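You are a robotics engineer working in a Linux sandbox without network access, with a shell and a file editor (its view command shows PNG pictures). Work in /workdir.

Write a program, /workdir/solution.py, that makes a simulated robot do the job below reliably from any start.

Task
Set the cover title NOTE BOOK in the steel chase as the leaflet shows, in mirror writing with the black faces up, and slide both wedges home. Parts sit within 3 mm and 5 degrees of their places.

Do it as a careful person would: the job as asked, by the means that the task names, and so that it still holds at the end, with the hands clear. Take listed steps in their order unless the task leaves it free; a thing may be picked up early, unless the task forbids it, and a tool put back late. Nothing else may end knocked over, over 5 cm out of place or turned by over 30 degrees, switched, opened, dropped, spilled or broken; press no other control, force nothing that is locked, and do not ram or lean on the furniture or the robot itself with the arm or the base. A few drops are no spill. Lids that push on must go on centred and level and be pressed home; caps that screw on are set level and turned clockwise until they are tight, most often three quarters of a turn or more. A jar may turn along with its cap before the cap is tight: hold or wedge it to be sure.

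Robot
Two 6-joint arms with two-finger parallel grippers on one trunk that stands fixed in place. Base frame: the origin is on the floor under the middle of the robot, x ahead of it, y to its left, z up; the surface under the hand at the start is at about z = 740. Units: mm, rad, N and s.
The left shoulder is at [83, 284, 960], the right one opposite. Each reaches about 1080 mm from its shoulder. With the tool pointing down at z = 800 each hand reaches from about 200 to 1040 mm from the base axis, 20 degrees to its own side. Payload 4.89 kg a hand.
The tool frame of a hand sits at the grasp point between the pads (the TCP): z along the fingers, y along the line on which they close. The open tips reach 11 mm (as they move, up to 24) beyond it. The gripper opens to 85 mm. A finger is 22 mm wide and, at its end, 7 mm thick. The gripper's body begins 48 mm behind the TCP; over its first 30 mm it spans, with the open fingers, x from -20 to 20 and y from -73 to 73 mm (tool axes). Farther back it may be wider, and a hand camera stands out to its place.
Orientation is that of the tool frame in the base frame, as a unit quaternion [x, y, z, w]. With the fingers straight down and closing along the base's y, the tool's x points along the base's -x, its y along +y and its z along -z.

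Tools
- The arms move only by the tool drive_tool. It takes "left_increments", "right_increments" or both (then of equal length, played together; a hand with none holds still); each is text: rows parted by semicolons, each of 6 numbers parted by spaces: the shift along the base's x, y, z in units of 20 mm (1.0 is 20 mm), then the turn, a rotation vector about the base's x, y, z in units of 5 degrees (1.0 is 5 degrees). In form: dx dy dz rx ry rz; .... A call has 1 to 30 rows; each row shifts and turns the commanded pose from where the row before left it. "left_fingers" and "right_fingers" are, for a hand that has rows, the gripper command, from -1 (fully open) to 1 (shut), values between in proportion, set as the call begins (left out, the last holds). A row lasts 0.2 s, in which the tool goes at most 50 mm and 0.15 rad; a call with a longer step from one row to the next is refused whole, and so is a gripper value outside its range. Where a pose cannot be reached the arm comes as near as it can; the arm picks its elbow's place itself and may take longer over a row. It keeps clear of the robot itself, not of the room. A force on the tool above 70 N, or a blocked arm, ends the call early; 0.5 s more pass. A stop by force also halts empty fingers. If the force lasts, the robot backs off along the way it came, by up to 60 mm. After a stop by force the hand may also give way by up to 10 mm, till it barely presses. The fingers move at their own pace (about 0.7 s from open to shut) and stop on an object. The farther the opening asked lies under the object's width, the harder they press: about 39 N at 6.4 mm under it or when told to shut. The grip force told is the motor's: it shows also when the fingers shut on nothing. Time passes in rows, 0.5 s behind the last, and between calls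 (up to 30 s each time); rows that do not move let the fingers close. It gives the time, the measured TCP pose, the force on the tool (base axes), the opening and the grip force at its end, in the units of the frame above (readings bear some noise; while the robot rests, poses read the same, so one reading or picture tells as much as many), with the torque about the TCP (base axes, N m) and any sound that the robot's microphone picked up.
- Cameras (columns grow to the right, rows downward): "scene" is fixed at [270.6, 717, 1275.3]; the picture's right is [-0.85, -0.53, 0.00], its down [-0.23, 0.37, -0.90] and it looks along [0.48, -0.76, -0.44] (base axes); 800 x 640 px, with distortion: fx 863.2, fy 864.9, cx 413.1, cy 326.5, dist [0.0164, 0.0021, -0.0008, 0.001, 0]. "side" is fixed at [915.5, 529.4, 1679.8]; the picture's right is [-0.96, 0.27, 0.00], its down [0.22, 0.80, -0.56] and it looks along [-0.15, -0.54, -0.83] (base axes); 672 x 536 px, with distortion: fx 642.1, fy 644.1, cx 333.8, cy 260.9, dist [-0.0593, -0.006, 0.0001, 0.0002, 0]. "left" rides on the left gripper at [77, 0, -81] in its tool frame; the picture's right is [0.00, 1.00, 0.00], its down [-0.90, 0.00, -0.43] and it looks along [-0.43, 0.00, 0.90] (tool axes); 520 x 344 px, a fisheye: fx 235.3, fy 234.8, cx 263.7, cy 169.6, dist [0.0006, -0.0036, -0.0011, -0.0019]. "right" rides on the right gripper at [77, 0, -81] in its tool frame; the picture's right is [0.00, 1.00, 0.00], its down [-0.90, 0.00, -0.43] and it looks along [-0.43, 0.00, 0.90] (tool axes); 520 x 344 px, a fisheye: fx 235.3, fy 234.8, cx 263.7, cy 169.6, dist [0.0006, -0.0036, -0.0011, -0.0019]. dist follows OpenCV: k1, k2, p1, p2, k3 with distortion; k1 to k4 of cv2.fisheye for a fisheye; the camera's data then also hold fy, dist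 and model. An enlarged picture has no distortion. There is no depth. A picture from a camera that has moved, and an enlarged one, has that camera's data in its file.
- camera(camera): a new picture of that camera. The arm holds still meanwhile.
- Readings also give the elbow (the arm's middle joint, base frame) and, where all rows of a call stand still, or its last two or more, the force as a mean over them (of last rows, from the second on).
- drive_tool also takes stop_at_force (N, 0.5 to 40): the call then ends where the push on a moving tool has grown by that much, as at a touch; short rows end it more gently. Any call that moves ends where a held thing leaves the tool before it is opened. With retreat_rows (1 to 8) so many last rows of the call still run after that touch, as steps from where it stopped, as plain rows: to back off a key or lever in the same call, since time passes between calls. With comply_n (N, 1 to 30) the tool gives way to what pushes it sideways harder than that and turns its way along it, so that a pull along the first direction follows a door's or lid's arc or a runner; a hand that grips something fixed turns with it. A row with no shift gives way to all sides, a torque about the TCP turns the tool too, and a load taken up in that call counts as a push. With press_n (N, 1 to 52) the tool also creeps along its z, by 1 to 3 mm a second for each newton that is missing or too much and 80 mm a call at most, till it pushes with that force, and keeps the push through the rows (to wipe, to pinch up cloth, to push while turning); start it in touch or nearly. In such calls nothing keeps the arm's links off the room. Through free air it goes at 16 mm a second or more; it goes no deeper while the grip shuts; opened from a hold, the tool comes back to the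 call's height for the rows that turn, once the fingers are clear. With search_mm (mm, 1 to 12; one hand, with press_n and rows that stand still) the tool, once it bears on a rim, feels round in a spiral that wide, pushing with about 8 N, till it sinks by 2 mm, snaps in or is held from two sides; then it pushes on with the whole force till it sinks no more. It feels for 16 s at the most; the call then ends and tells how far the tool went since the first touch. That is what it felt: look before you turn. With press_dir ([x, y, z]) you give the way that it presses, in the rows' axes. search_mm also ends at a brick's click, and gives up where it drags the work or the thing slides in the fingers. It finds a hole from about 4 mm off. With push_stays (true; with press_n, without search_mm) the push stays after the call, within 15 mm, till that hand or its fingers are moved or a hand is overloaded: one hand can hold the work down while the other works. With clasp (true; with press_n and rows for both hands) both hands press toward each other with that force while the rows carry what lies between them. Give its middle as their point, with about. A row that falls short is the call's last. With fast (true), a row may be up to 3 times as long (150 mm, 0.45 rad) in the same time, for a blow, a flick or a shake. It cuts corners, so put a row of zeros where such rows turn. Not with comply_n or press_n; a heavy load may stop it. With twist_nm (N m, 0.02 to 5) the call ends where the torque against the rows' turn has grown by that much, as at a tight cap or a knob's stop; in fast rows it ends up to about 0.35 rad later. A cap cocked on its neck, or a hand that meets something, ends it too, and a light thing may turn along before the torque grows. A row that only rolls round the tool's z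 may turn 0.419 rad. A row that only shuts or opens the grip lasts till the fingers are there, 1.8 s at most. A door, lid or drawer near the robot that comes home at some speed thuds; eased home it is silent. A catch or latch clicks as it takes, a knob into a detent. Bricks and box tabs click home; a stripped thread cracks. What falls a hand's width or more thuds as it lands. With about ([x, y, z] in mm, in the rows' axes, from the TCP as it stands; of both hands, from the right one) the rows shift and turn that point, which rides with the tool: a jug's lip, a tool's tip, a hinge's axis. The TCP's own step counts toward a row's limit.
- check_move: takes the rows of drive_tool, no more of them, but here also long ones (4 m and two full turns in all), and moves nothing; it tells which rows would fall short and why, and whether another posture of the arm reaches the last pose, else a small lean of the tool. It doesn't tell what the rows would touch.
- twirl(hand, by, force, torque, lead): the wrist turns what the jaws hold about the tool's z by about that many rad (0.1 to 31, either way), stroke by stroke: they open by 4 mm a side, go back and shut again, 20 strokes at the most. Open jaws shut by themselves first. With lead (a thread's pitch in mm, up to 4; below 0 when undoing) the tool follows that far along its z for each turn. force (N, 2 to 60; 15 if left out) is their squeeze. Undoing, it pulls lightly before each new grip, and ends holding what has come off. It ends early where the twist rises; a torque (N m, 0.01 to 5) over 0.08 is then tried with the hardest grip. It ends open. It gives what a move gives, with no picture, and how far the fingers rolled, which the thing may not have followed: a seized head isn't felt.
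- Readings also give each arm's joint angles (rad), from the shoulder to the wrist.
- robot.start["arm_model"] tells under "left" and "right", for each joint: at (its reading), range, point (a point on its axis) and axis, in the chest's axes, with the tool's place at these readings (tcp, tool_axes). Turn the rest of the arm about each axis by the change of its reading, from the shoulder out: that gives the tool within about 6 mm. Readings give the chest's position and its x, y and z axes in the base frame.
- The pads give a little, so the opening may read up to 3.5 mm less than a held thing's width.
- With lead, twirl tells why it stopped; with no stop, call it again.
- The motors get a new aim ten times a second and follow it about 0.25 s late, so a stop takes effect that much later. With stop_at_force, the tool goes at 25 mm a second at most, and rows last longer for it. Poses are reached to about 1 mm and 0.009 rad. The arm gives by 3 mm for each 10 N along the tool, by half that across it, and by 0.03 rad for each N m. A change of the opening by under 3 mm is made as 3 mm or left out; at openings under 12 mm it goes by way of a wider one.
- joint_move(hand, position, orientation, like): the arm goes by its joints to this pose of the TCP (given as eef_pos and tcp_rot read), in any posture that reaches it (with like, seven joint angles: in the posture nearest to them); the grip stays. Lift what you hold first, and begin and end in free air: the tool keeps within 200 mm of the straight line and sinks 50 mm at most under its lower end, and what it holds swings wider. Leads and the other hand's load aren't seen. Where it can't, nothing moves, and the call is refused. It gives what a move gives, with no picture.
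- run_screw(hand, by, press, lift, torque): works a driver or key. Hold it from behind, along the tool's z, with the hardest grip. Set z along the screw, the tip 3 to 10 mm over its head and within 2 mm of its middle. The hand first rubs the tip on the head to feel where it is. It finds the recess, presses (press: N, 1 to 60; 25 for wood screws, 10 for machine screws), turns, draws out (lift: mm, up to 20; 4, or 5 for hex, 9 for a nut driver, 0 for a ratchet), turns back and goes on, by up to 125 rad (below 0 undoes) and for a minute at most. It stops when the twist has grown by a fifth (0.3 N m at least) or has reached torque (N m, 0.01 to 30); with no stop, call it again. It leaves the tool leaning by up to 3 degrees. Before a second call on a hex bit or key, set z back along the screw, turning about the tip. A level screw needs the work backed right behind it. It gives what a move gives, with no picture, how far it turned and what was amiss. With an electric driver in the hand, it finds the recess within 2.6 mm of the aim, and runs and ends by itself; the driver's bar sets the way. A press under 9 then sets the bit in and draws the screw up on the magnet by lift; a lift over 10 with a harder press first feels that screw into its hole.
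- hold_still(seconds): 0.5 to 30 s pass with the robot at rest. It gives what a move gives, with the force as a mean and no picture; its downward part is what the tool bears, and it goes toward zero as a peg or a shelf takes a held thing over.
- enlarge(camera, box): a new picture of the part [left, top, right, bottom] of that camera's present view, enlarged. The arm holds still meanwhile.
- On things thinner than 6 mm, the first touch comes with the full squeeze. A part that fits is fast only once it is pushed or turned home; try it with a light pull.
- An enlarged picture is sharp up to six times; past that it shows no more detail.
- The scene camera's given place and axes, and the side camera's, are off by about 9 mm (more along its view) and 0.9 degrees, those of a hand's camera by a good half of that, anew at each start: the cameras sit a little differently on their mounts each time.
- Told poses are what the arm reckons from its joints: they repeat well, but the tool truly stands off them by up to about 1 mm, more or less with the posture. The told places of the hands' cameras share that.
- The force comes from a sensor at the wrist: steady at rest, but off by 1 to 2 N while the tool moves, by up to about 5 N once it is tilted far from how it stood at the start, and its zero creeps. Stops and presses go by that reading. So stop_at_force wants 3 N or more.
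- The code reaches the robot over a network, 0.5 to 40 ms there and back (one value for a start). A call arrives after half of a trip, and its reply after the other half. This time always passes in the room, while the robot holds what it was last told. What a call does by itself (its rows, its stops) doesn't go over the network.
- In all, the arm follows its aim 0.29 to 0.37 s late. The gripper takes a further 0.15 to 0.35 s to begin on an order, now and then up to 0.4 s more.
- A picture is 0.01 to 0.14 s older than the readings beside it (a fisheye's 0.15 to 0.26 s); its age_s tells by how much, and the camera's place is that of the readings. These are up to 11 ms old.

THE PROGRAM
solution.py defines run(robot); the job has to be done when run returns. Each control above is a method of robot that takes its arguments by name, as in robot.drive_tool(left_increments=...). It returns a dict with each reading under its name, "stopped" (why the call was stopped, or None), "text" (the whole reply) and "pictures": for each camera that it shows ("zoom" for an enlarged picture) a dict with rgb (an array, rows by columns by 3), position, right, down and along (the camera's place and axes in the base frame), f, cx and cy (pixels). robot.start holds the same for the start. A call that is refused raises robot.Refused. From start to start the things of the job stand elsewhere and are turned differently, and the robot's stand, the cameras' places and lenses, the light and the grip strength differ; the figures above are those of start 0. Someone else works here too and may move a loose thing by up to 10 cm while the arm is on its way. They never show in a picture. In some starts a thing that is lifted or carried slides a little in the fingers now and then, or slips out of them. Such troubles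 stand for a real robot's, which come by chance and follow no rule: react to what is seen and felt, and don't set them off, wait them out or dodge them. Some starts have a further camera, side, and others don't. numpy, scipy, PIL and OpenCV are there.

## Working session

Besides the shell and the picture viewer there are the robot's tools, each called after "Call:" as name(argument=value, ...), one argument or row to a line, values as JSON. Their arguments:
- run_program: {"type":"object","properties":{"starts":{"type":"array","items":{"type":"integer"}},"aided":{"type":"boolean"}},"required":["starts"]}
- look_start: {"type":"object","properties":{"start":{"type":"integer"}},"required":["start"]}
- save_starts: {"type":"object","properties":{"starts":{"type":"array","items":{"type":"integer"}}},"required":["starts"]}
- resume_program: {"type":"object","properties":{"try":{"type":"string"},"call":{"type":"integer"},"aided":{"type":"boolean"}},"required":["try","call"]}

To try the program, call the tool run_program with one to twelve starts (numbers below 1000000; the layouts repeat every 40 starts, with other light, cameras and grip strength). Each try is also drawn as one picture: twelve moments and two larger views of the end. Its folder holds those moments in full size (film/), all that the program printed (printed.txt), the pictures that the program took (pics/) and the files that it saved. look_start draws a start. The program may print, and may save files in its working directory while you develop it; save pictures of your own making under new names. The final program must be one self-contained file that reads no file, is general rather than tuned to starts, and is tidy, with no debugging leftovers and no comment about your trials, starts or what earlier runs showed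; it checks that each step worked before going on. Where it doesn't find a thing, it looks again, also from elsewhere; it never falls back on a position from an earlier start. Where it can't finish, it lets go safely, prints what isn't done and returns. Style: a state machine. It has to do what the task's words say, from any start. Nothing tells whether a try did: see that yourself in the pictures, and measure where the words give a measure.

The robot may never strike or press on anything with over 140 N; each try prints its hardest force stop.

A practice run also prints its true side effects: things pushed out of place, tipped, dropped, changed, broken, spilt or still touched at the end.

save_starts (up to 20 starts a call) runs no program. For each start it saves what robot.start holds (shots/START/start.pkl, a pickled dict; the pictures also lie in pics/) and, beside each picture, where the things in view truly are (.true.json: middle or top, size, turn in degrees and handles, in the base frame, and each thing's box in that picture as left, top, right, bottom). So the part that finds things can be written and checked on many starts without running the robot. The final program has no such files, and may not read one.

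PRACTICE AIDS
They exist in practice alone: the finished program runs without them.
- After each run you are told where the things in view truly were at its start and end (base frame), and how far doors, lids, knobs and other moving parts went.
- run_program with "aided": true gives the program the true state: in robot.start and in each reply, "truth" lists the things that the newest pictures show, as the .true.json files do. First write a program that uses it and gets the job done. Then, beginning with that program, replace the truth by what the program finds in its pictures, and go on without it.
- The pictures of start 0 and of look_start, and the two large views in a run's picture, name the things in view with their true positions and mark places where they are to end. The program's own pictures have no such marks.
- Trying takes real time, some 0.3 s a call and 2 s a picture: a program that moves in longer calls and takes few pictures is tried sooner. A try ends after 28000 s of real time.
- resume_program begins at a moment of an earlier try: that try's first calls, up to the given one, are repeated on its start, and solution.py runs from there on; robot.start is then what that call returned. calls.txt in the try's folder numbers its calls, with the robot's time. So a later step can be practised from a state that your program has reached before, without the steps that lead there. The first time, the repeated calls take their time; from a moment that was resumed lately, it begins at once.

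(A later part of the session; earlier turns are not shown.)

```bash
cd /workdir && cat src/g_grips.py
```

```text
# ---------------------------------------------------------------- planning grips

OPPOSITE_FACES = ((0, 1), (2, 4), (3, 5))
STEEPEST = 62.0  # degrees that the tool may lean


class Grips:
    """Ways to hold a part: tool poses in the part's frame, widths, and how good each is."""

    def __init__(self, tools, widths, merits):
        self.tools, self.widths, self.merits = tools, widths, merits

    def __getitem__(self, chosen):
        return Grips(self.tools[chosen], self.widths[chosen], self.merits[chosen])

    def __len__(self):
        return len(self.widths)


def grips_between(kind, first, second):
    """The grips with the pads on these two faces, at every pitch and depth."""
    closing = unit(kind.normals[first] - kind.normals[second])
    forward = np.eye(3)[0 if first == 0 else 2]
    plane = np.array([forward, np.cross(closing, forward)])
    faces = kind.solid[np.array(kind.FACES)[[first, second]]]
    shared = cv2.intersectConvexConvex(*(hull(face @ plane.T) for face in faces))[1][:, 0]
    low, high = shared.min(axis=0), shared.max(axis=0)
    spots = box_corners(*(np.arange(a + 0.75, b, 1.5) for a, b in zip(low, high)), [0])[:, :2]
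    spots = spots[[depth_inside(shared, spot) > 0 for spot in spots]]
    sides = [(face[0] - spots @ plane) @ normal / (closing @ normal)
             for face, normal in zip(faces, kind.normals[[first, second]])]
    tips = box_corners(*(np.linspace(a - 4, b + 4, 15 if b - a < 40 else 23) for a, b in zip(low, high)), [0])[:, :2]
    tools, widths, merits = [], [], []
    for pitch in np.radians(np.arange(0, 360, 15)):
        along = np.array([np.cos(pitch), np.sin(pitch)])
        offsets = spots - tips[:, None]
        under = (np.abs(offsets @ along + 17) < 17) & (np.abs(offsets @ [-along[1], along[0]]) < FINGER / 2)
        for tip, covered in zip(tips, under):
            area = covered.sum() * 1.5 ** 2
            if area < 35:
                continue
            width, middle = (sides[0] - sides[1])[covered].max(), (sides[0] + sides[1])[covered].mean() / 2
            if width > WIDEST - 15:
                continue
            z = along @ plane
            position = tip @ plane + middle * closing - tip_reach(width) * z
            if ((kind.solid - position) @ z).min() < -42:
                continue
            lever = np.linalg.norm(spots[covered].mean(axis=0))
            for y in (closing, -closing):
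                tools.append(pose(position, np.column_stack([np.cross(y, z), y, z])))
                widths.append(width)
                merits.append(1.5 * np.sqrt(min(area / 260, 1)) - 0.012 * lever - 0.003 * width)
    return tools, widths, merits


@functools.cache
def grips_of(kind):
    columns = zip(*(grips_between(kind, *pair) for pair in OPPOSITE_FACES))
    return Grips(*(np.array(sum(column, [])) for column in columns))


@functools.cache
def turnovers(kind):
    """For each face: the faces that one grip can turn it onto, and how many such turns the part is from upright."""
    def can_turn(a, b):
        axis = np.cross(kind.normals[a], kind.normals[b])
        return np.linalg.norm(axis) > 0.9 and np.ptp(kind.solid @ unit(axis)) < WIDEST - 15 and kind.stands_on(b)

    onto = [[b for b in range(6) if can_turn(a, b)] for a in range(6)]
    steps = [0 if kind.upright(pose(rotation=kind.resting(face))) else 9 for face in range(6)]
    for _ in range(4):
        steps = [min([steps[a]] + [steps[b] + 1 for b in onto[a]]) for a in range(6)]
    return onto, steps


def ways_to_pick(arm, terrain, part, grips):
    """Of these grips the ones that get at the part, their merits counting the room; and the openings to come with."""
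    tools = part.place @ grips.tools
    spare = np.minimum(*(arm.wrist(shifted(tools, rise * UP))[1] for rise in (0, 30)))
    tips = apply(tools, hand_points(grips.widths, grips.widths)[:, HAND[:, 2] == 0][:, :30])
    possible = (lean_of(tools) < STEEPEST) & (spare >= 0) & (terrain.clearance(tips) >= 0)
    grips, tools, spare = grips[possible], tools[possible], spare[possible]
    rooms = []
    for gap in (7.0, 4.0):
        points = hand_points(grips.widths, grips.widths + 2 * gap)
        clear = [arm.clearance(terrain, shifted(tools, rise * way_out(tools)), points) for rise in (0, 18)]
        rooms.append(np.minimum(np.minimum(*clear), gap - 2))
    room = np.maximum(*rooms)
    grips.merits = grips.merits + 0.45 * np.sqrt(np.maximum(room, 0)) - 0.008 * lean_of(tools) \
        + 0.01 * np.minimum(spare, 25)
    openings = grips.widths + np.where(rooms[0] >= rooms[1], 14, 8)
    return grips[room >= 0], openings[room >= 0]


def ways_to_land(arm, terrain, chase, slot, grips):
    """Yields (index of grip, merit, pose of the part as it lands, pose after the slide) for setting it in the chase."""
    kind = slot.kind
    underside = along_outline(kind.corners[4:], 14) + 6 * UP
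    for landing, twin in itertools.product(slot.landings, kind.symmetries):
        places = chase @ landing @ twin, chase @ slot.slid(landing) @ twin
        chosen = np.flatnonzero(lean_of(places[0] @ grips.tools) < (8 if len(grips) > 1 else 25))
        own_room = terrain.clearance(apply(chase @ landing, underside)[None])[0]
        if own_room < 0 or not len(chosen):
            continue
        some = grips[chosen]
        points = hand_points(some.widths, some.widths + RELEASE)
        down, slid = (arm.clearance(terrain, place @ some.tools, points) for place in places)
        merits = some.merits + 0.35 * np.sqrt(np.clip(np.minimum(down, own_room), 0, 3)) \
            + 0.35 * np.sqrt(np.clip(slid, 0, 2)) - 0.8 * (slid < 0)
        for index, merit in zip(chosen[down >= 0], merits[down >= 0]):
            yield index, merit, *places


def way_to_rest(arm, terrain, kind, face, grips, spots):
    """The best (index of grip, pose of the part) for laying it on this face at one of these spots, or None."""
    rest = pose(rotation=kind.resting(face))
    rest = shifted(rest, -kind.lowest(rest) * UP)
    tools = rest @ grips.tools
    lowest = apply(tools, hand_points(grips.widths, grips.widths + 10))[..., 2].min(axis=1)
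    merits = grips.merits + 0.3 * np.sqrt(np.clip(lowest - 1.5, 0, 4)) - 0.008 * lean_of(tools)
    order = [i for i in np.argsort(-merits) if lowest[i] > 2 and lean_of(tools[i]) < STEEPEST]
    by_attitude = {tuple(tools[i, :3, :3].round(1).ravel()): i for i in order[::-1]}
    onto, steps = turnovers(kind)
    next_axis = np.cross(kind.normals[face], kind.normals[min(onto[face], key=steps.__getitem__)])
    for index in sorted(by_attitude.values(), key=lambda i: -merits[i]):
        places = np.array([flat(*spot, yaw) @ rest for spot in spots for yaw in range(0, 360, 15)])
        tools = places @ grips.tools[index]
        points = hand_points(grips.widths[index], grips.widths[index] + 10)
        free = np.minimum(arm.clearance(terrain, tools, points), arm.clearance(terrain, shifted(tools, 10 * UP), points) - 8)
        free = (free >= 0) & (arm.wrist(shifted(tools, 50 * UP))[1] > 10)
        cost = np.repeat(np.arange(len(spots)), 24) * 0.15 + 0.5 * tools[:, 0, 0] + 0.5 * np.abs(tools[:, 0, 2])
        cost += (steps[face] > 0) * 2 * np.abs(places[:, 1, :3] @ next_axis)
        if free.any():
            return index, places[np.where(free, cost, np.inf).argmin()]
    return None


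def way_to_push(arm, terrain, chase, slot, way):
    """Where the shut fingers begin and end a push of the slot's part, and how far it has to go; or None.

    They push with their narrow, upright sides, as low as they can so that the part does not tip.
    """
    across = np.cross(UP, way)
    outline = along_outline(apply(slot.place, slot.kind.corners[4:]), 60)
    travel, middle = slot.short_of_home(way), slot.place[:3, 3] @ across
    options = []
    for height, offset, heading in itertools.product((3.0, WALL + 2.3), np.arange(-12, 12.1, 1.0), (0, 180)):
        aside = np.abs(outline @ across - middle - offset)
        behind = outline[aside < 7] @ way
        bearing = outline[aside < 7][behind < behind.min() + 3] @ across if len(behind) else [0]
        if np.ptp(bearing) < 3.5 or height > 0.8 * np.ptp(outline @ way) and height > WALL:
            continue
        start = ((outline[aside < 11] @ way).min() - FINGER / 2 - 3.5) * way + (middle + offset) * across
        rotation = turn("z", heading + np.degrees(np.arctan2(way[1], way[0]))) @ DOWN
        length = 3.5 + (min(travel, 20) if height > WALL else travel)
        options.append((chase @ pose(start + (height + tip_reach(0)) * UP, rotation), length,
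                        -0.08 * abs(offset) - 1.5 * (height > WALL)))
    if not options:
        return None
    starts, lengths, merits = map(np.array, zip(*options))
    direction = chase[:3, :3] @ way
    room = np.min([arm.clearance(terrain, shifted(starts, np.outer(share * (lengths - 4), direction)), hand_points(0, 0))
                   for share in (0, 0.5, 1)], axis=0)
    merits += 0.5 * np.sqrt(np.clip(room, 0, 2)) + 0.2 * starts[:, :3, 0] @ arm.tool[:3, 0]
    if room.max() < 0:
        return None
    best = np.where(room >= 0, merits, -np.inf).argmax()
    return starts[best], shifted(starts[best], direction * lengths[best]), lengths[best] >= travel
```

```bash
cd /workdir && sed -n 1,300p src/h_job.py
```

```text
# ---------------------------------------------------------------- the job

RIM_TO_CHASE = pose((-CHASE_INSIDE[0] / 2, CHASE_INSIDE[1] / 2, -WALL))
CARRY_HEIGHT = 45.0  # of a carried part's underside over the board
GOOD_RATING = 0.55


class Part:
    """A loose part: at first a patch of some material, and once inspected a kind with a pose."""

    def __init__(self, material, outline, middle, area):
        self.material, self.outline, self.middle, self.area = material, outline, middle, area
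        self.kind = self.place = None
        self.moved = False
        self.failures = 0

    def lies(self, kind, place):
        self.kind, self.place = kind, place
        self.middle, self.outline = place[:3, 3], apply(place, kind.solid)

    def sure(self):
        """Whether its kind is beyond doubt; a letter has to show its face for that."""
        return self.kind is not None and (self.kind.glyph is None or self.kind.upright(self.place))

    def radius(self):
        return np.linalg.norm(self.outline - self.middle, axis=1).max()

    def roofs(self):
        return [at_height(self.outline, self.middle[2] + 12)] if self.kind is None else self.kind.roofs(self.place)


class Workshop:
    """What is known about the table, and the ways to learn more."""

    def __init__(self, robot):
        self.arms = {side: Arm(robot, side) for side in SHOULDERS}
        self.arm = None  # the one at work; the other is parked
        self.level = TABLE + BOARD
        self.site = self.rim = None
        self.slots, self.loose = make_slots(), []

    @property
    def chase(self):
        return self.rim @ RIM_TO_CHASE

    def filled(self):
        return [slot for slot in self.slots if slot.place is not None]

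    def chase_outline(self, size=CHASE_OUTSIDE):
        return apply(self.rim, at_height(np.array(rectangle(*size)), 0))

    def in_chase(self, point):
        return depth_inside(self.chase_outline(), point) > 0

    def terrain(self, without=None):
        outer, inner = self.chase_outline(), self.chase_outline(CHASE_INSIDE)
        roofs = self.site.roofs() + [inner - WALL * UP]
        roofs += [np.array([outer[i - 1], outer[i], inner[i], inner[i - 1]]) for i in range(4)]
        roofs += [roof for part in self.loose if part is not without for roof in part.roofs()]
        roofs += [roof for slot in self.filled() if slot is not without
                  for roof in slot.kind.roofs(self.chase @ slot.place)]
        return Terrain(self.level - BOARD, roofs)

    # -- getting about

    def use(self, side):
        if self.arm not in (None, self.arms[side]):
            self.travel(PARKED[self.arm.side], WIDEST)
        self.arm = self.arms[side]
        return self.arm

    def arm_for(self, point):
        right, left = (self.arms[side].bearing(point)[1] for side in ("right", "left"))
        return self.use("right" if right < max(850, left) and point[1] < 150 else "left")

    def travel(self, goal, opening=None, terrain=None):
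        """Takes the working hand to a pose, clear of all that is known."""
        arm, stations = self.arm, [goal]
        if self.site is not None:
            detours = [*self.chase_outline(CHASE_OUTSIDE + 20), (self.site.leaflet[0] - 170, goal[1, 3])]
            forme = apply(self.chase, at_height(np.array(rectangle(190, 110)) + [65, -25], 0))
            stations = arm.route(terrain or self.terrain(), goal, arm.opening if opening is None else opening,
                                 self.level, detours, None if arm.load is None else forme)
            if stations is None:
                raise Trouble("no free way")
        arm.move(*stations, opening=opening, step=40 if arm.load is None else 28)

    def view_of(self, target, radius, away, earlier=(), variety=45.0, slant=24.0):
        """A picture of a point from a handy place that differs from those of the earlier views by up to variety."""
        arm, terrain = self.arm, self.terrain()
        tools = np.concatenate([arm.viewpoints(terrain, target, away * farther) for farther in (1, 1.3)])
        if not len(tools):
            raise Trouble("no place to look from")
        cameras = tools @ arm.mount
        sights, lengths = unit(cameras[:, :3, 3] - target), np.linalg.norm(cameras[:, :3, 3] - target, axis=1)

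        def degrees_off(directions, direction):
            return np.degrees(np.arccos(np.clip(directions @ direction, -1, 1)))

        apart = np.full(len(tools), variety)
        for view in earlier:
            turned = degrees_off(cameras[:, :3, 0], view.told[:3, 0])
            apart = np.minimum(apart, degrees_off(sights, unit(view.eye - target)) + 0.3 * turned * (variety > 60))
        cost = 0.8 * np.abs(degrees_off(sights, UP) - slant) + 0.25 * lean_of(tools) + 0.3 * (lengths - away) - apart
        cost += 0.04 * degrees_off(tools[:, :3, 0], arm.tool[:3, 0]) + 0.04 * degrees_off(tools[:, :3, 0], -np.eye(3)[0])
        self.travel(tools[cost.argmin()], None if arm.load is not None else WIDEST, terrain)
        return arm.look(target, radius)

    # -- finding things

    def overview(self, shift):
        """Pictures of the whole work place from high up."""
        views = []
        for side, rows in (("left", (250,)), ("right", (0, -235, -470))):
            arm, own = self.use(side), []
            for row, y in enumerate(rows):
                for x, lean in ((617, 0), (800, 15))[::-1 if row % 2 else 1]:
                    self.travel(pose((x - abs(shift), y + shift, 1040), turn("y", -lean) @ DOWN), WIDEST)
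                    eye = (arm.tool @ arm.mount)[:3, 3]
                    own.append(arm.look(eye - 370 * turn("y", -lean - 11) @ UP, 215))
            if arm.camera.board_colour is None and not arm.camera.balance(own):
                raise Trouble("the board is not to be seen")
            views += own
        return views

    def take_stock(self, views):
        """Brings the list of loose parts in line with these views."""
        in_forme = [apply(self.chase @ slot.place, slot.kind.solid) for slot in self.filled()]
        steel = [np.concatenate([self.chase_outline(), self.chase_outline() - (WALL + FLOOR) * UP])]
        for material in PART_MATERIALS:
            seen = []
            for view in views:
                ignored = view.paint(in_forme + steel * (material == "lead"), 4)
                for outline, middle, area, whole in blobs(view, material, self.level + 12, ignored):
                    if self.site.may_hold_part(middle) and area < (1500 if material == "lead" else 9000):
                        part = Part(material, view.on_plane(outline, middle[2]), middle, area)
                        seen.append((whole + unit(view.eye - middle)[2], part))

            def gone(part):
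                in_sight = any(v.shows(part.outline).all() and unit(v.eye - part.middle)[2] > 0.75 for v in views)
                there = any(depth_inside(part.outline, other.middle) > -10 for _, other in seen)
                return part.material == material and in_sight and not there and not self.in_chase(part.middle)

            self.loose = [part for part in self.loose if not gone(part)]
            for _, part in sorted(seen, key=lambda s: -s[0]):
                if all(depth_inside(other.outline, part.middle) < -4 for other in self.loose):
                    self.loose.append(part)

    def find_chase(self):
        """Finds the chase again after it was not seen where it stood."""
        views = []
        for _ in range(3):
            views.append(self.view_of(self.rim[:3, 3], 240, 330, views, slant=15))
            for guess in (spot_chase(views, self.rim[2, 3]), self.rim):
                rim = guess if guess is None else fit_rim(views, guess, (12, 4, 2))
                if rim is not None:
                    self.rim = facing_like(rim, yaw_of(self.rim))
                    return
        raise Trouble("the chase is not to be found")

    def identify(self, part):
        """Looks at a part from several sides for its kind and pose. Tells whether that worked."""
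        self.arm_for(part.middle)
        in_forme = [apply(self.chase @ slot.place, slot.kind.solid) for slot in self.filled()]
        levels = [0, BOARD] + [BOARD + FLOOR, BOARD + FLOOR + WALL] * self.in_chase(part.middle)
        levels = np.array(levels) + self.level - BOARD
        expected = (part.kind, part.place) if part.moved else None
        middle, radius = part.middle, part.radius() + 22
        views, sightings = [], []
        while len(views) < 5:
            views.append(self.view_of(middle, radius, 140 + 0.8 * radius, views, slant=24 if len(views) < 2 else 36))
            view, pixel = views[-1], views[-1].project(middle)
            found = blobs(view, part.material, middle[2], view.paint(in_forme, 2))
            blob = max(found, key=lambda b: depth_inside(b[0], pixel), default=None)
            if blob is None or depth_inside(blob[0], pixel) < -15 * view.scale(middle):
                return False
            outline, middle, _, whole = blob
            if not whole:
                radius = min(radius * 1.3, 130)
                continue
            sightings.append((view, outline))
            if len(sightings) < 2:
                continue
            kind, place, rating = recognise(part.material, sightings, levels, expected)
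            face_shown = max(unit(v.eye - place[:3, 3]) @ place[:3, 2] for v, _ in sightings) > 0.3
            if rating > GOOD_RATING and (kind.glyph is None or face_shown) or rating > 0.45 and len(sightings) > 3:
                part.lies(kind, place)
                self.loose = [other for other in self.loose
                              if other is part or depth_inside(part.outline, other.middle) < -3]
                return True
        return False

    def locate(self, slot, view, sure):
        """Measures where a slot's part lies in the chase; if not sure of it, anywhere on its way home. Gives the rating."""
        kind, chase = slot.kind, self.chase
        cover = [apply(chase @ other.place, other.kind.solid) for other in self.filled()
                 if other.kind.height > kind.height + 0.5]
        cover = [np.maximum(solid, [-np.inf, -np.inf, chase[2, 3] + kind.height]) for solid in cover]
        evidence = Evidence(kind, [view], (chase @ slot.place)[:3, 3], top_only=True, cover=cover)
        swing = 120 / kind.size.max()
        results = [evidence.climb(chase @ slot.place, (2, 2, 0, 0, 0, swing), chase[:3, :3])]
        if not sure:
            way = (slot.home - slot.place)[:3, 3] / 2
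            results.append(evidence.climb(chase @ slot.home, (2.5, 2.5, 0, 0, 0, swing), chase[:3, :3]))
            results.append(evidence.climb(chase @ shifted(slot.place, way), (*(np.abs(way[:2]) + 5), 0, 0, 0, 6 + swing),
                                          chase[:3, :3], first=1500))
        place, rating = max(results, key=lambda r: r[1])
        slot.place = inverse(chase) @ place
        return rating

    def resting_spots(self, terrain, part):
        """Free spots on the board or the table before it, in easy reach of the right hand; the best first."""
        points = box_corners(np.arange(420, self.site.leaflet[0] - 70, 15), np.arange(-480, 121, 15), [0])
        points = points[[depth_inside(self.site.table, point) > 30 for point in points]]
        points[:, 2] = terrain.heights.ravel()[terrain.cells(points)]
        room = np.maximum(terrain.room(points, self.level), terrain.room(points, self.level - BOARD))
        room -= np.linalg.norm(part.kind.size) / 2
        far = self.arms["right"].bearing(points)[1]
        cost = 0.15 * np.linalg.norm(points - part.middle, axis=1) - 2 * np.minimum(room, 70) \
            + 0.1 * np.linalg.norm(points - self.rim[:3, 3], axis=1) + 0.5 * np.abs(far - np.clip(far, 520, 720))
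        usable = (room > 18) & (far > 430) & (far < 820)
        spots = []
        for point in points[usable][np.argsort(cost[usable])]:
            if len(spots) < 10 and all(np.linalg.norm(point - spot) > 60 for spot in spots):
                spots.append(point)
        return spots


def facing_like(rim, yaw):
    """The chase is the same both ways round: the way that is nearer to this yaw."""
    return rim if abs(wrap(yaw_of(rim) - yaw)) <= 90 else rim @ flat(0, 0, 0, 180)


class Job(Workshop):
    """The state machine. Each state does one step, checks it and returns the next state."""

    def __init__(self, robot):
        super().__init__(robot)
        self.slot = None      # the slot being filled
        self.part = None      # the part being handled
        self.grip = None      # how it is held, as one of Grips
        self.opening = None   # with which the fingers come to it
        self.face = None      # the face to lay it down on; None if it goes into the chase
        self.goal = None      # its pose as it lands, and after the slide in the chase
        self.shove = None     # the slot and the direction of the next push
        self.calibrated = False
        self.surveys = self.troubles = 0

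    def begin(self):
        for side in ("right", "left"):
            self.arm = self.arms[side]
            self.travel(PARKED[side], WIDEST)
        return self.survey

    def survey(self):
        """Finds the chase, the site and the loose parts."""
        self.surveys += 1
        if self.surveys > 6:
            return self.give_up
        views = self.overview((0, 50, -40)[(self.surveys - 1) % 3])
        if not self.calibrated:
            rim, site = spot_chase(views, self.level + FLOOR + WALL), Site.spot(views, self.level)
            if rim is None or site is None:
                return self.survey
            self.rim, self.site = facing_like(rim, -90), site
            self.calibrate(views)
            self.site = Site.spot(views, self.level) or site
        self.loose = [part for part in self.loose if part.sure() and not part.failures]
        self.take_stock(views)
        return self.choose

    def calibrate(self, survey_views):
        """Feels the height of the chase's floor, and fits both hand cameras to the chase's rim."""
        arm = self.use("right")
        touch = pose(self.rim[:3, 3] + (tip_reach(0) - WALL) * UP, DOWN)
        self.travel(shifted(touch, 50 * UP), 0)
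        touched = arm.feel(shifted(touch, -15 * UP), 4, slow=22)
        floor = arm.tool[2, 3] - tip_reach(0)
        arm.move(shifted(touch, 50 * UP))
        if not touched:
            raise Trouble("the chase's floor was not felt")
        self.rim[2, 3] = floor + WALL
        for side, count in (("left", 5), ("right", 6)):
            self.use(side).camera.error = np.eye(4)
            views = []
            for index in range(count):
                views.append(self.view_of(self.rim[:3, 3], 135, (230, 330)[index % 2], views, variety=90, slant=18))
            self.arm.views = views
        rim = fit_rim(self.arms["right"].views, self.rim, (14, 5, 2), calibrate=True)
        by_left = rim if rim is None else fit_rim(self.arms["left"].views, rim, (14, 5, 2), calibrate=True, known=True)
        if by_left is None or distance(by_left, rim) > 4 or distance(rim, self.rim) > 40:
            raise Trouble("the views of the chase do not agree")
        self.rim, self.level, self.calibrated = rim, floor - FLOOR, True

    def likeliest(self):
        """The loose part to deal with next: one that is in the way in the chase, or the best for the slot."""
        kind = self.slot.kind
        usable = [part for part in self.loose if part.failures < 4]
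        strays = [part for part in usable if self.in_chase(part.middle)]
```

```bash
cd /workdir && sed -n 300,563p src/h_job.py
```

```text
        def rank(part):
            doubt = 0 if part.kind is kind else 1 if part.kind is None else 2
            misfit = abs(np.log(part.area / (1.4 * kind.size[0] * kind.size[1])))
            return doubt + part.failures, round(2 * misfit), not part.moved, np.linalg.norm(part.middle - self.rim[:3, 3])

        fitting = [part for part in usable if part.material == kind.material and (part.kind is kind or not part.sure())]
        return min(strays or fitting, key=rank, default=None)

    def choose(self):
        self.slot = next((slot for slot in self.slots if slot.place is None), None)
        if self.slot is None:
            return self.finish
        self.part = self.likeliest()
        return self.survey if self.part is None else self.inspect

    def inspect(self):
        if not self.identify(self.part):
            self.part.failures += 1
            return self.search
        return self.plan if self.likeliest() is self.part else self.choose

    def search(self):
        """Looks around the place where the part in question was last known to be."""
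        middle = np.append(self.part.middle[:2], self.level + 12)
        self.arm_for(middle)
        if self.part.failures > 1 and self.part in self.loose:
            self.loose.remove(self.part)
        views = []
        for _ in range(2):
            views.append(self.view_of(middle, 170, 280, views, slant=15))
        self.take_stock(views)
        return self.choose

    def plan(self):
        """Decides which hand takes the part how: straight into the chase, or to a free spot, turning it over."""
        part, slot, kind = self.part, self.slot, self.part.kind
        terrain = self.terrain(without=part)
        picks = {side: ways_to_pick(arm, terrain, part, grips_of(kind)) for side, arm in self.arms.items()}
        options = []
        if kind is slot.kind:
            landings = ways_to_land(self.arms["right"], terrain, self.chase, slot, picks["right"][0])
            options += [(merit + 0.3 + part.moved, "right", index, None) for index, merit, _, _ in landings]
        onto, steps = turnovers(kind)
        now, spots = kind.face_down(part.place), self.resting_spots(terrain, part)
        for face, side in itertools.product([now] + onto[now], picks):
            if spots and len(picks[side][0]) and (face == now or steps[face] < steps[now]):
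                rest = way_to_rest(self.arms[side], terrain, kind, face, picks[side][0], spots)
                if rest is not None:
                    merit = picks[side][0].merits[rest[0]] + 0.3 * (side == "right") + 2.0 * (face != now)
                    options.append((merit, side, rest[0], face))
        if not options:
            return self.make_room
        _, side, index, self.face = max(options, key=lambda option: option[0])
        self.grip, self.opening = picks[side][0][[index]], picks[side][1][index]
        self.use(side)
        return self.pick

    def make_room(self):
        """No grip gets at the part: its nearest neighbour is measured and moved away."""
        part = self.part
        part.failures += 1
        gaps = {other: min(-depth_inside(other.outline, corner) for corner in part.outline)
                for other in self.loose if other is not part and other.failures < 3}
        self.part = min(gaps, key=gaps.get, default=None)
        if self.part is None or gaps[self.part] > 40:
            return self.choose
        unknown = self.part.kind is None
        return self.plan if self.identify(self.part) and not unknown else self.choose

    def pick(self):
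        """Takes the part, and checks by the opening that it is the right thing, held the right way."""
        arm, part, width = self.arm, self.part, self.grip.widths[0]
        tool = part.place @ self.grip.tools[0]
        out = way_out(tool)
        tips = apply(tool, hand_points(width, self.opening))[:, 2].min()
        rise = max(part.outline[:, 2].max(), self.level + 23) + 14 - tips
        above = arm.drawn_in(shifted(tool, out * rise / out[2]))
        self.travel(above, self.opening)
        arm.feel(tool, 6, slow=3)
        if distance(arm.tool, tool) > 4:
            arm.move(above)
            raise Trouble("the fingers met something on the way to the part")
        arm.fingers(0)
        if not -4.5 < arm.opening - width < 2.5:
            arm.fingers(max(self.opening, arm.opening + 6))
            arm.move(above)
            raise Trouble("the fingers did not close on the part")
        slip = apply(inverse(tool), arm.tool[:3, 3]) * [1, 0, 1]
        self.hold(self.grip.tools[0] @ pose(slip))
        arm.width, part.moved = arm.opening, True
        rise = self.level + CARRY_HEIGHT - part.kind.lowest(part.place)
        arm.move(shifted(arm.tool, 18 * out), arm.drawn_in(shifted(tool, 18 * out + UP * (rise - 18 * out[2]))), step=15)
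        return self.carry

    def hold(self, tool_on_part):
        self.grip.tools[0] = tool_on_part
        self.arm.load = apply(inverse(tool_on_part), self.part.kind.solid)

    def aim(self):
        """Finds the goal for the part as it is held, and gives the tool's pose over it."""
        arm, kind, terrain = self.arm, self.part.kind, self.terrain(without=self.part)
        if self.face is None:
            landing = max(ways_to_land(arm, terrain, self.chase, self.slot, self.grip), key=lambda w: w[1], default=None)
            if landing is None:
                self.face = kind.face_down(self.part.place)
            else:
                self.goal = landing[2:]
        if self.face is not None:
            spots = self.resting_spots(terrain, self.part)
            rests = (way_to_rest(arm, terrain, kind, face, self.grip, spots)
                     for face in (self.face, kind.face_down(self.part.place)))
            rest = next(filter(None, rests), None)
            self.goal = (self.part.place if rest is None else rest[1]), None
        rise = self.level + CARRY_HEIGHT - kind.lowest(self.goal[0])
        return shifted(self.goal[0] @ self.grip.tools[0], rise * UP), terrain

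    def carry(self):
        """Brings the part over its goal, and looks how it sits in the fingers and where the chase is."""
        arm, kind = self.arm, self.part.kind
        above, terrain = self.aim()
        for attempt in range(3):
            self.travel(above, terrain=terrain)
            place = arm.tool @ inverse(self.grip.tools[0])
            view = arm.look(apply(arm.tool, [30, 0, 15]), 100)
            evidence = Evidence(kind, [view], place[:3, 3], held=True)
            near, rating = evidence.climb(place, (1.5, 0.5, 1.5, 0, 60 / kind.size.max(), 1), arm.tool[:3, :3])
            far, far_rating = evidence.climb(place, (12, 0.5, 9, 0, 14, 1), arm.tool[:3, :3], first=2500)
            if far_rating > max(rating + 0.08, GOOD_RATING):
                self.hold(inverse(far) @ arm.tool)
            elif rating > GOOD_RATING and kind.size.max() > 70:
                self.hold(inverse(near) @ arm.tool)
            if self.face is None and not attempt and not rim_stays(view, self.rim):
                self.find_chase()
            above, terrain = self.aim()
            if distance(above, arm.tool) < 15 and angle_between(above, arm.tool) < 15:
                arm.move(above)
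                return self.lower
        raise Trouble("the part does not come to rest over its goal")

    def lower(self):
        """Sets the part down by touch and lets go; in the chase it is first slid up to its left neighbour."""
        arm, part, slot = self.arm, self.part, self.slot
        above, tool = arm.tool, self.goal[0] @ self.grip.tools[0]
        touched = arm.feel(shifted(tool, -9 * UP), 4, slow=13)
        if not touched or arm.tool[2, 3] - tool[2, 3] > 7:
            arm.move(above)
            raise Trouble("the part did not land where it should")
        if self.face is None and slot.slack is not None:
            left, down = self.chase[:3, :3] @ TO_LEFT, arm.tool[2, 3]
            arm.move(shifted(arm.tool, 1.8 * UP))
            touched = arm.feel(shifted(arm.tool, left * (distance(*self.goal) + 3)), 5, slow=20)
            arm.move(shifted(arm.tool, -left * slot.slack + UP * (down + 0.3 - arm.tool[2, 3])))
        place = laid_flat(part.kind, arm.tool @ inverse(self.grip.tools[0]), 45)
        place[2, 3] = self.goal[0][2, 3]
        arm.fingers(self.grip.widths[0] + (RELEASE if self.face is None else 10))
        part.lies(part.kind, place)
        tips = apply(arm.tool, hand_points(arm.opening, arm.opening))[:, 2].min()
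        rise = max(part.outline[:, 2].max(), self.level + 30) + 12 - tips
        arm.move(arm.drawn_in(shifted(arm.tool, rise * UP)), step=12)
        if self.face is not None:
            return self.choose
        self.loose.remove(part)
        slot.place = part.kind.nearest_twin(inverse(self.chase) @ place, slot.home)
        self.shove = slot, slot.way
        return self.push

    def push(self):
        """Pushes a part in the chase until it meets resistance."""
        arm, (slot, way) = self.use("right"), self.shove
        slot.pushes += 1
        plan = way_to_push(arm, self.terrain(without=slot), self.chase, slot, way)
        if plan is None:
            return self.check
        start, end, all_the_way = plan
        direction = self.chase[:3, :3] @ way
        rise = UP * (self.chase[2, 3] + 36 + tip_reach(0) - start[2, 3])
        self.travel(shifted(start, rise), 0)
        arm.feel(start, 5, slow=3)
        if distance(arm.tool, start) < 2.5:
            beyond = (8 if slot.is_wedge else 3) * all_the_way
            slot.jammed = arm.feel(shifted(end, direction * beyond), 9 if slot.is_wedge else 6, slow=beyond + 10)
            slot.stops += [tuple(way)] * slot.jammed
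        back = shifted(arm.tool, -direction * min(2, distance(arm.tool, start)))
        arm.move(back, shifted(back, rise), step=12)
        return self.check

    def check(self):
        """Measures the forme, and has gaps closed."""
        self.use("right")
        views, rim = [], None
        while rim is None:
            if len(views) == 3:
                raise Trouble("the chase cannot be measured")
            if views:
                self.find_chase()
            views.append(self.view_of(apply(self.chase, [80, -60, 15]), 125, 240, views, slant=15))
            rim = fit_rim(views[-1:], self.rim, (5, 2))
        self.rim, view = rim, views[-1]
        for slot in self.filled():
            if self.locate(slot, view, sure=slot is not self.shove[0]) < 0.4:
                middle = (self.chase @ slot.place)[:3, 3]
                self.part = Part(slot.kind.material, apply(self.chase @ slot.place, slot.kind.solid), middle, 500)
                slot.place = None
                return self.search
        for slot in self.filled()[::-1]:
            for way in [slot.way] if slot.is_wedge else [TO_HEAD, TO_LEFT]:
                short = not slot.jammed if slot.is_wedge else slot.short_of_home(way) > 1.4 + 0.7 * slot.stops.count(tuple(way))
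                if short and slot.pushes < 6 and way_to_push(self.arm, self.terrain(without=slot), self.chase, slot, way):
                    self.shove = slot, way
                    return self.push
        return self.choose

    def recover(self):
        """After a trouble: a part that is still held goes to a free spot; else the hand rises and looks around."""
        arm = self.arm
        self.troubles += 1
        if self.troubles > 25:
            return self.give_up
        if self.site is None or not self.calibrated:
            return self.survey
        if self.part is not None:
            self.part.failures += 1
        rise = max(self.level + 90 - arm.tool[2, 3], 0)
        arm.drive(arm.through([arm.drawn_in(shifted(arm.tool, rise * UP))], 12))
        if arm.load is not None:
            self.face = self.part.kind.face_down(self.part.place)
            return self.carry
        if self.part not in self.loose:
            return self.check if self.shove else self.survey
        if arm.width is not None and arm.opening < 2:
            self.part.middle = arm.tool[:3, 3]
            self.loose.remove(self.part)
        return self.search

    def give_up(self):
        """Sets down what is still held."""
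        arm = self.arm
        if arm.load is not None:
            arm.feel(shifted(arm.tool, UP * (self.level - 20 - apply(arm.tool, arm.load)[:, 2].min())), 4)
            arm.fingers(arm.opening + 10)
            arm.drive(arm.through([arm.drawn_in(shifted(arm.tool, 70 * UP))], 12))
        return self.finish

    def finish(self):
        """Takes the hand away and tells what is not done."""
        undone = [slot.kind.name for slot in self.slots if slot.place is None or not slot.sits_well()]
        undone += ["wedge not tight" for slot in self.filled() if slot.is_wedge and not slot.jammed]
        print("Not done: " + ", ".join(undone) if undone else "The forme is set and locked.")
        self.travel(PARKED[self.arm.side], WIDEST)
        return None


def run(robot):
    job = Job(robot)
    state = job.begin
    for _ in range(900):
        try:
            state = state()
        except (Trouble, robot.Refused):
            state = None if state == job.finish else job.finish if state == job.give_up else job.recover
        if state is None:
            return
    job.give_up()()
```

```bash
cd /workdir && cat dev/hooks.py dev/build.py dev/lib.py dev/lg.py dev/pic.py dev/sub.py dev/t_rec.py dev/t_site.py; ls runs; ls data | head -50
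```

```text
# ======== development hooks ========
import pickle, time, traceback, base64, copy, os
RESUME=None; STOP_AFTER=99; VERBOSE=1; KEEP=False
class Spy:
    def __init__(s,robot): s.r=robot; s.start=robot.start; s.Refused=robot.Refused; s.n=0; s.truth={}; s.pics=0; s.t=0; s.last=[]
    def __getattr__(s,name):
        def call(**kw):
            s.n+=1
            r=getattr(s.r,name)(**kw)
            s.t=r.get('time',s.t)
            if name=='enlarge': s.pics+=1; s.last=r.get('truth') or []
            if r.get('stopped') and 'as much as was asked' not in r['stopped']: log('   STOP',r['stopped'][:150])
            return r
        return call
SPY=None; JOB=None
def log(*a):
    with open('log.txt','a') as f: print('[%d]'%SPY.n,*a,file=f)
def f1(v): return np.array2string(np.array(v,float).round(1),separator=' ').replace('  ',' ')
def truth_near(p,mat=None):
    T=[t for t in SPY.last if 'chase' not in t['name']]
    return min(T,key=lambda t:np.linalg.norm(np.array(t['centre'])-p),default=None)
def vs_truth(kind,P):
    c=apply(P,[0,0,1.5*(kind.glyph is not None)]); t=truth_near(c)
    if t is None or kind.name=='wedge': return ''
    return '| T %s d%s yaw%+.1f tilt %d'%(t['name'].split()[-1],f1(c-t['centre']),(yaw_of(P)-t['yaw']+90)%180-90,t['tilt'])
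def keep(name,obj):
    if KEEP: pickle.dump(obj,open('%03d_%s.pkl'%(SPY.n,name),'wb'))
def bare(v):
    return dict(v.__dict__,cache={},camera=dict(v.camera.__dict__))
def draw(name,v,items):
    img=np.clip(v.rgb*1.2,0,255).astype(np.uint8)
    for kind,P in items:
        c=v.project(apply(P,kind.corners))
        for i,j in kind.edges:
            if j<4 or len(items)==1: cv2.line(img,tuple(np.round(c[i]*8).astype(int)),tuple(np.round(c[j]*8).astype(int)),(255,0,0) if j<4 else (0,255,255),1,cv2.LINE_AA,3)
    cv2.imwrite('d%03d_%s.jpg'%(SPY.n,name),img[...,::-1])
_recognise=recognise
def recognise(m,S,levels,expected=None):
    k,P,r=_recognise(m,S,levels,expected)
    log('   rec',len(S),JOB.arm.side[0],k.name,'r%.2f'%r,f1(P[:3,3]),'yaw %.0f face %d tilt %.0f low %.1f'%(yaw_of(P),k.face_down(P),np.degrees(np.arccos(np.clip(P[2,2],-1,1))),k.lowest(P)),vs_truth(k,P))
    draw('rec',S[-1][0],[(k,P)]); keep('rec',(m,[(bare(v),o) for v,o in S],levels,expected and expected[0] and (expected[0].name,expected[1]),SPY.last))
    return k,P,r
_climb=Evidence.climb; _einit=Evidence.__init__
def einit(s,kind,views,middle,**kw):
    _einit(s,kind,views,middle,**kw); s.held=kw.get('held')
def climb(s,place,spread,axes=np.eye(3),first=120):
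    P,r=_climb(s,place,spread,axes,first)
    if s.held:
        d=axes.T@(P-place)[:3,3]; a=axes.T@Rotation.from_matrix(P[:3,:3]@place[:3,:3].T).as_rotvec(degrees=True)
        log('   hand r%.2f'%r,f1(d),f1(a),vs_truth(s.kind,P))
        if first>120: draw('hand',s.layers[0][0],[(s.kind,P)]); keep('hand',(s.kind.name,bare(s.layers[0][0]),place,axes,SPY.last))
    return P,r
Evidence.climb=climb; Evidence.__init__=einit
_locate=Workshop.locate
def locate(s,slot,view,sure):
    if slot is s.filled()[0]: s._rep=[]; keep('check',(bare(view),s.rim,[(i,x.place) for i,x in enumerate(s.slots)],SPY.last))
    r=_locate(s,slot,view,sure)
    d=(slot.place-slot.home)[:2,3]*[1,-1]; y=wrap(yaw_of(slot.place)-yaw_of(slot.home))
    if not sure or r<0.5 or np.abs(d).max()>1.3 or s.slots[-1].place is not None:
        log('   at',slot.kind.name,'r%.2f'%r,f1(d),'%.1fdeg'%y,vs_truth(slot.kind,s.chase@slot.place))
    if slot is s.filled()[-1]: draw('check',view,[(x.kind,s.chase@x.place) for x in s.filled()])
    return r
Workshop.locate=locate
_fit_rim=fit_rim
def fit_rim(views,rim,reaches,calibrate=False,known=False):
    r=_fit_rim(views,rim,reaches,calibrate,known)
    if calibrate:
        e=views[0].camera.error; keep('calib',([bare(v) for v in views],rim))
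        log('   calib',None if r is None else (f1(r[:3,3]),round(yaw_of(r),2)),f1(e[:3,3]),f1(Rotation.from_matrix(e[:3,:3]).as_rotvec(degrees=True)),[(t['centre'],t['yaw']) for t in SPY.last if 'chase' in t['name']])
    elif r is None: log('   rim not fitted')
    elif distance(r,rim)>1.2 or angle_between(r,rim)>0.7: log('   rim moved',f1((r-rim)[:2,3]),'%.1f'%angle_between(r,rim))
    return r
fit_rim.__globals__['fit_rim']=fit_rim
_stays=rim_stays
def rim_stays(v,r):
    x=_stays(v,r)
    if not x: log('   rim does not stay')
    return x
_feel=Arm.feel
def feel(s,goal,force,slow=10.0):
    st=s.tool; t=_feel(s,goal,force,slow); u=unit((goal-st)[:3,3])
    if VERBOSE>1: log('   feel',force,'touch' if t else 'free','left %.1f of %.1f'%((goal-s.tool)[:3,3]@u,distance(goal,st)))
    return t
Arm.feel=feel
def snapshot(job):
    P=lambda p:dict(p.__dict__,kind=p.kind and p.kind.name)
    return dict(level=job.level,site=job.site.__dict__,rim=job.rim,cams={h:a.camera.__dict__ for h,a in job.arms.items()},arm=job.arm.side,
      slots=[(s.place,s.pushes,s.jammed,s.stops) for s in job.slots],loose=[P(p) for p in job.loose],mount={h:(a.mount,{k:v for k,v in a.lens.items() if k!='rgb'}) for h,a in job.arms.items()})
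def restore(job,d):
    job.level,job.rim,job.calibrated,job.surveys=d['level'],d['rim'],True,1
    job.site=Site(**d['site']); job.arm=job.arms[d['arm']]
    for h,a in job.arms.items(): a.camera.__dict__.update(d['cams'][h]); a.mount=d['mount'][h][0]
    for s,v in zip(job.slots,d['slots']): s.place,s.pushes,s.jammed,s.stops=(*v,[])[:4]
    for p in d['loose']:
        q=Part(None,None,None,None); q.__dict__.update(p); q.kind=KINDS.get(p['kind']); job.loose.append(q)
def run(robot):
    global SPY,JOB
    SPY=Spy(robot)
    if RESUME:
        d=pickle.loads(base64.b64decode(RESUME))
        SPY.start=dict(robot.start,pictures={h:dict(d['mount'][h][1],rgb=np.zeros((344,520,3))) for h in('left','right')})
    JOB=job=Job(SPY); state=job.begin
    if RESUME: restore(job,d); state=job.choose
    t0=time.time(); c0=time.process_time()
    for _ in range(900):
        name=state.__name__
        if name=='choose':
            pickle.dump(snapshot(job),open('state%03d.pkl'%SPY.n,'wb'))
            if len(job.filled())>=STOP_AFTER: state=job.finish
        try:
            state=state()
            if name=='survey' and job.site: log('survey',f1(job.site.board[[0,2],:2].ravel()),f1(job.site.leaflet),'level %.1f'%job.level,[(p.material[:2],*p.middle[:2].astype(int).tolist(),int(p.area)) for p in job.loose])
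            if name=='choose' and job.slot: log('CHOOSE',job.slots.index(job.slot),job.slot.kind.name,job.part and f1(job.part.middle))
            if name=='plan' and state==job.pick:
                T=job.part.place@job.grip.tools[0]
                log('   plan',job.arm.side,'face',job.face,'merit %.2f w %.1f open %.0f lean %.0f'%(job.grip.merits[0],job.grip.widths[0],job.opening,lean_of(T)),'tip',f1(apply(job.grip.tools[0],[0,0,tip_reach(job.grip.widths[0])])))
            if name=='pick': log('   picked %.1f'%job.arm.width)
            if name=='lower' and job.face is not None: log('   rested',f1(job.part.middle))
            if name in('search','make_room','give_up','push'): log('  ',name,*((job.shove[0].kind.name,'v' if job.shove[1][1] else 'u',job.shove[0].jammed) if name=='push' else ()))
        except (Trouble,robot.Refused) as e:
            log('TROUBLE in',name,':',e)
            state=None if state==job.finish else job.finish if state==job.give_up else job.recover
        if state is None: break
    log('END calls',SPY.n,'pics',SPY.pics,'sim',SPY.t,'real %.0f cpu %.0f'%(time.time()-t0,time.process_time()-c0),'troubles',job.troubles)
import glob,sys
src="\n\n".join(open(f).read() for f in sorted(glob.glob('/workdir/src/*.py')))
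if 'final' not in sys.argv:
    src+="\n\n"+open('/workdir/dev/hooks.py').read()
    for a in sys.argv[1:]:
        if '=' in a: src+="\n"+a+"\n"
        if a.endswith('.pkl'):
            import base64; src+="\nRESUME=%r\n"%base64.b64encode(open(a,'rb').read())
open('/workdir/solution.py','w').write(src); compile(src,'solution.py','exec')
import glob,pickle,sys,numpy as np
exec("\n\n".join(open(f).read() for f in sorted(glob.glob('/workdir/src/*.py'))))
def unbare(d):
    v=View.__new__(View); v.__dict__.update(d); c=Camera(); c.__dict__.update(d['camera']); v.camera=c; v.cache={}; return v
def f1(v): return np.array2string(np.array(v,float).round(1),separator=' ').replace('  ',' ')
def truth_near(T,p):
    T=[t for t in T if 'chase' not in t['name']]
    return min(T,key=lambda t:np.linalg.norm(np.array(t['centre'])-p),default=None)
def shop():
    w=Workshop.__new__(Workshop); w.slots=make_slots(); w.loose=[]; return w
import json
def zoom_view(run,call,cam):
    calls=[l.split() for l in open('/workdir/runs/%s/calls.txt'%run)]
    n=sum(1 for l in calls if l[0].isdigit() and int(l[0])<=int(call) and l[3] in('enlarge','camera'))
    f=sorted(glob.glob('/workdir/runs/%s/pics/*_zoom.png'%run),key=lambda f:int(f.split('/')[-1].split('_')[0]))[n-1]
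    d=json.load(open(f[:-3]+'json')); d['rgb']=cv2.imread(f)[...,::-1].copy(); return View(d,cam)
def cams(run):
    d=pickle.load(open(sorted(glob.glob('/workdir/runs/%s/state*.pkl'%run))[0],'rb')); out={}
    for h,c in d['cams'].items(): out[h]=Camera(); out[h].__dict__.update(c)
    return out
PAL=dict(board=(200,190,160),table=(0,110,60),grey=(130,140,190),beech=(255,200,200),walnut=(120,40,10),brass=(255,255,0),orange=(255,110,0))
def classes(v):
    im=sum(v.share(m)[...,None]*np.array(c) for m,c in PAL.items())*(1-v.share('black')[...,None])
    return im.astype(np.uint8)
def show(ims,cols,size):
    sys.path.insert(0,'/workdir/dev'); from mont import mont; from PIL import Image
    mont([Image.fromarray(i) for i in ims],'/tmp/a.png',cols,size)
import sys,re
# lg.py run from to [all]
run=sys.argv[1]; a=int(sys.argv[2]); b=int(sys.argv[3]); allf='all' in sys.argv
for l in open('/workdir/runs/%s/log.txt'%run):
    m=re.match(r'\[(\d+)\] +(.*)',l)
    if not m or not a<=int(m[1])<=b: continue
    t=m[2]
    if not allf and t.startswith(('feel','hand','picked')): continue
    print(m[1],re.sub(r' +',' ',t)[:(400 if allf else 130)])
# pic.py cols size run:call ...   -> /tmp/a.png
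import sys,glob; sys.path.insert(0,'/workdir/dev')
from mont import mont
fs=[]
for a in sys.argv[3:]:
    run,cs=a.split(':')
    for c in cs.split(','):
        if c[0]=='d': fs+=glob.glob('/workdir/runs/%s/d%03d_*.jpg'%(run,int(c[1:])))[:1]; continue
        calls=[l.split() for l in open('/workdir/runs/%s/calls.txt'%run)]
        n=sum(1 for l in calls if l[0].isdigit() and int(l[0])<=int(c) and l[3] in('enlarge','camera'))
        P=sorted([f for f in glob.glob('/workdir/runs/%s/pics/*_zoom.png'%run)],key=lambda f:int(f.split('/')[-1].split('_')[0]))
        fs.append(P[n-1])
mont(fs,'/tmp/a.png',int(sys.argv[1]),int(sys.argv[2]))
def sub(p,a,b):
    p='/workdir/'+p; s=open(p).read(); assert s.count(a)==1,(p,s.count(a),a); open(p,'w').write(s.replace(a,b))
# old-format rec pickles: (m,[(view,outline)],levels,expected,truth)
exec(open('/workdir/dev/lib.py').read())
import time,multiprocessing as mp
cv2.setNumThreads(1)
def one(f):
    m,S,lv,e,T=pickle.load(open(f,'rb'))[:5]; S=[(unbare(v),o) for v,o in S]; V=[v for v,_ in S]
    S2=[]
    for v,o in S:
        b=max(blobs(v,m,lv[0]+20),key=lambda b:depth_inside(b[0],o.mean(0)),default=None)
        S2.append((v,o if b is None else b[0]))
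    t0=time.time()
    if 'trial' in sys.argv:
        g=guesses_by_trial(m,V,V[0].on_plane(S2[0][1],crossing(S2,lv[0]+18)[2]),lv,[])
    else: g=guesses_by_outline(m,S2,lv[0]+18)
    k,P,r=recognise(g,V,lv,[]); dt=time.time()-t0
    if k is None: return f,m,None
    c=apply(P,[0,0,1.5*(k.glyph is not None)]); t=truth_near(T,c)
    tilt=np.degrees(np.arccos(np.clip(P[2,2],-1,1)))
    if t is None or k.name=='wedge': return f,k.name,r,tilt,None,dt
    return f,k.name,r,tilt,(t['name'],c-t['centre'],(yaw_of(P)-t['yaw']+90)%180-90,t['tilt']),dt,sum(len(p) for _,p in g)
fs=[]
for a in sys.argv[1:]:
    if ':' in a: run,n=a.split(':'); fs+=[f for f in sorted(glob.glob('/workdir/runs/%s/*_rec.pkl'%run)) if int(f.split('/')[-1].split('_')[0])<int(n)]
if 'trial' in sys.argv: fs=fs[::3]
import collections; R=collections.defaultdict(list)
with mp.Pool(2) as p:
    for x in p.imap(one,fs):
        if x[2] is None: print(x); continue
        f,n,r,tilt,t,dt=x[:6]; bad=False
        if t:
            bad=t[0].split()[-1].lower()!=n.split()[-1].lower() or np.abs(t[1][:2]).max()>1.8 or (t[3]<30 and abs(t[2])>2.5) or min(abs(tilt-t[3]),abs(180-tilt-t[3]))>5 or (n.endswith('stick') and abs(tilt-t[3])>5)
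        if bad or r<0.66: print(f[14:],n,'r%.2f tilt %.0f'%(r,tilt),t and (t[0],f1(t[1]),round(t[2],1),t[3]),'BAD'*int(bad),x[6:])
        if not bad: R[n].append((r,dt))
for n,a in R.items(): a=np.array(a); print(n,len(a),'r',f1(np.percentile(a[:,0],[0,10,50])*100),'t %.1f'%a[:,1].mean())
from vt import *
ims={}
for s in (0,25,27,29,34,13):
    d,cams,V,rim,site=calibrated(s)
    tr=[t for t in d['things'] if 'chase' in t['name']][0]
    print(s,'truth',tr['centre'],tr['yaw'])
    for h in cams:
        e=cams[h].error; r=d['rim'+h]
        print('  ',h,r[:2,3].round(2),round(yaw_of(r),2),'err',e[:3,3].round(2),np.degrees(Rotation.from_matrix(e[:3,:3]).as_rotvec()).round(2))
    print('   ',site.board.min(0).round(),site.board.max(0).round(),np.round(site.leaflet),site.walls)
    T={tuple(t['centre']):t for t in d['things']}
    for v in V:
        if 'letter' in v.p['tag'] and T[tuple(v.p['target'])]['tilt']==0:
            t=T[tuple(v.p['target'])]
            ims.setdefault(t['name'][-1],[]).append(rectify(v,flat(*t['centre'][:2],t['foot_top_z'][1],t['yaw']),(16,16)))
print({k:len(v) for k,v in ims.items()})
a=[]
for k,v in ims.items():
    for im in v[:2]:
        im=np.clip(im*1.4,0,255).astype(np.uint8)
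        for i in range(-15,16,5):
            cv2.line(im,(160+i*10,0),(160+i*10,320),(255,0,0) if i==0 else (0,200,255),1); cv2.line(im,(0,160+i*10),(320,160+i*10),(255,0,0) if i==0 else (0,200,255),1)
        a.append(im)
show(a,4)
003_start0
004_start0
005_start0
006_start0
007_start0
008_start0
008_start13
008_start25
008_start27
008_start29
008_start34
009_start0
010_start8
011_start8
012_start8
013_start0
013_start16
013_start25
013_start27
013_start29
013_start5
0.pkl
13.pkl
25.pkl
27.pkl
29.pkl
34.pkl
```

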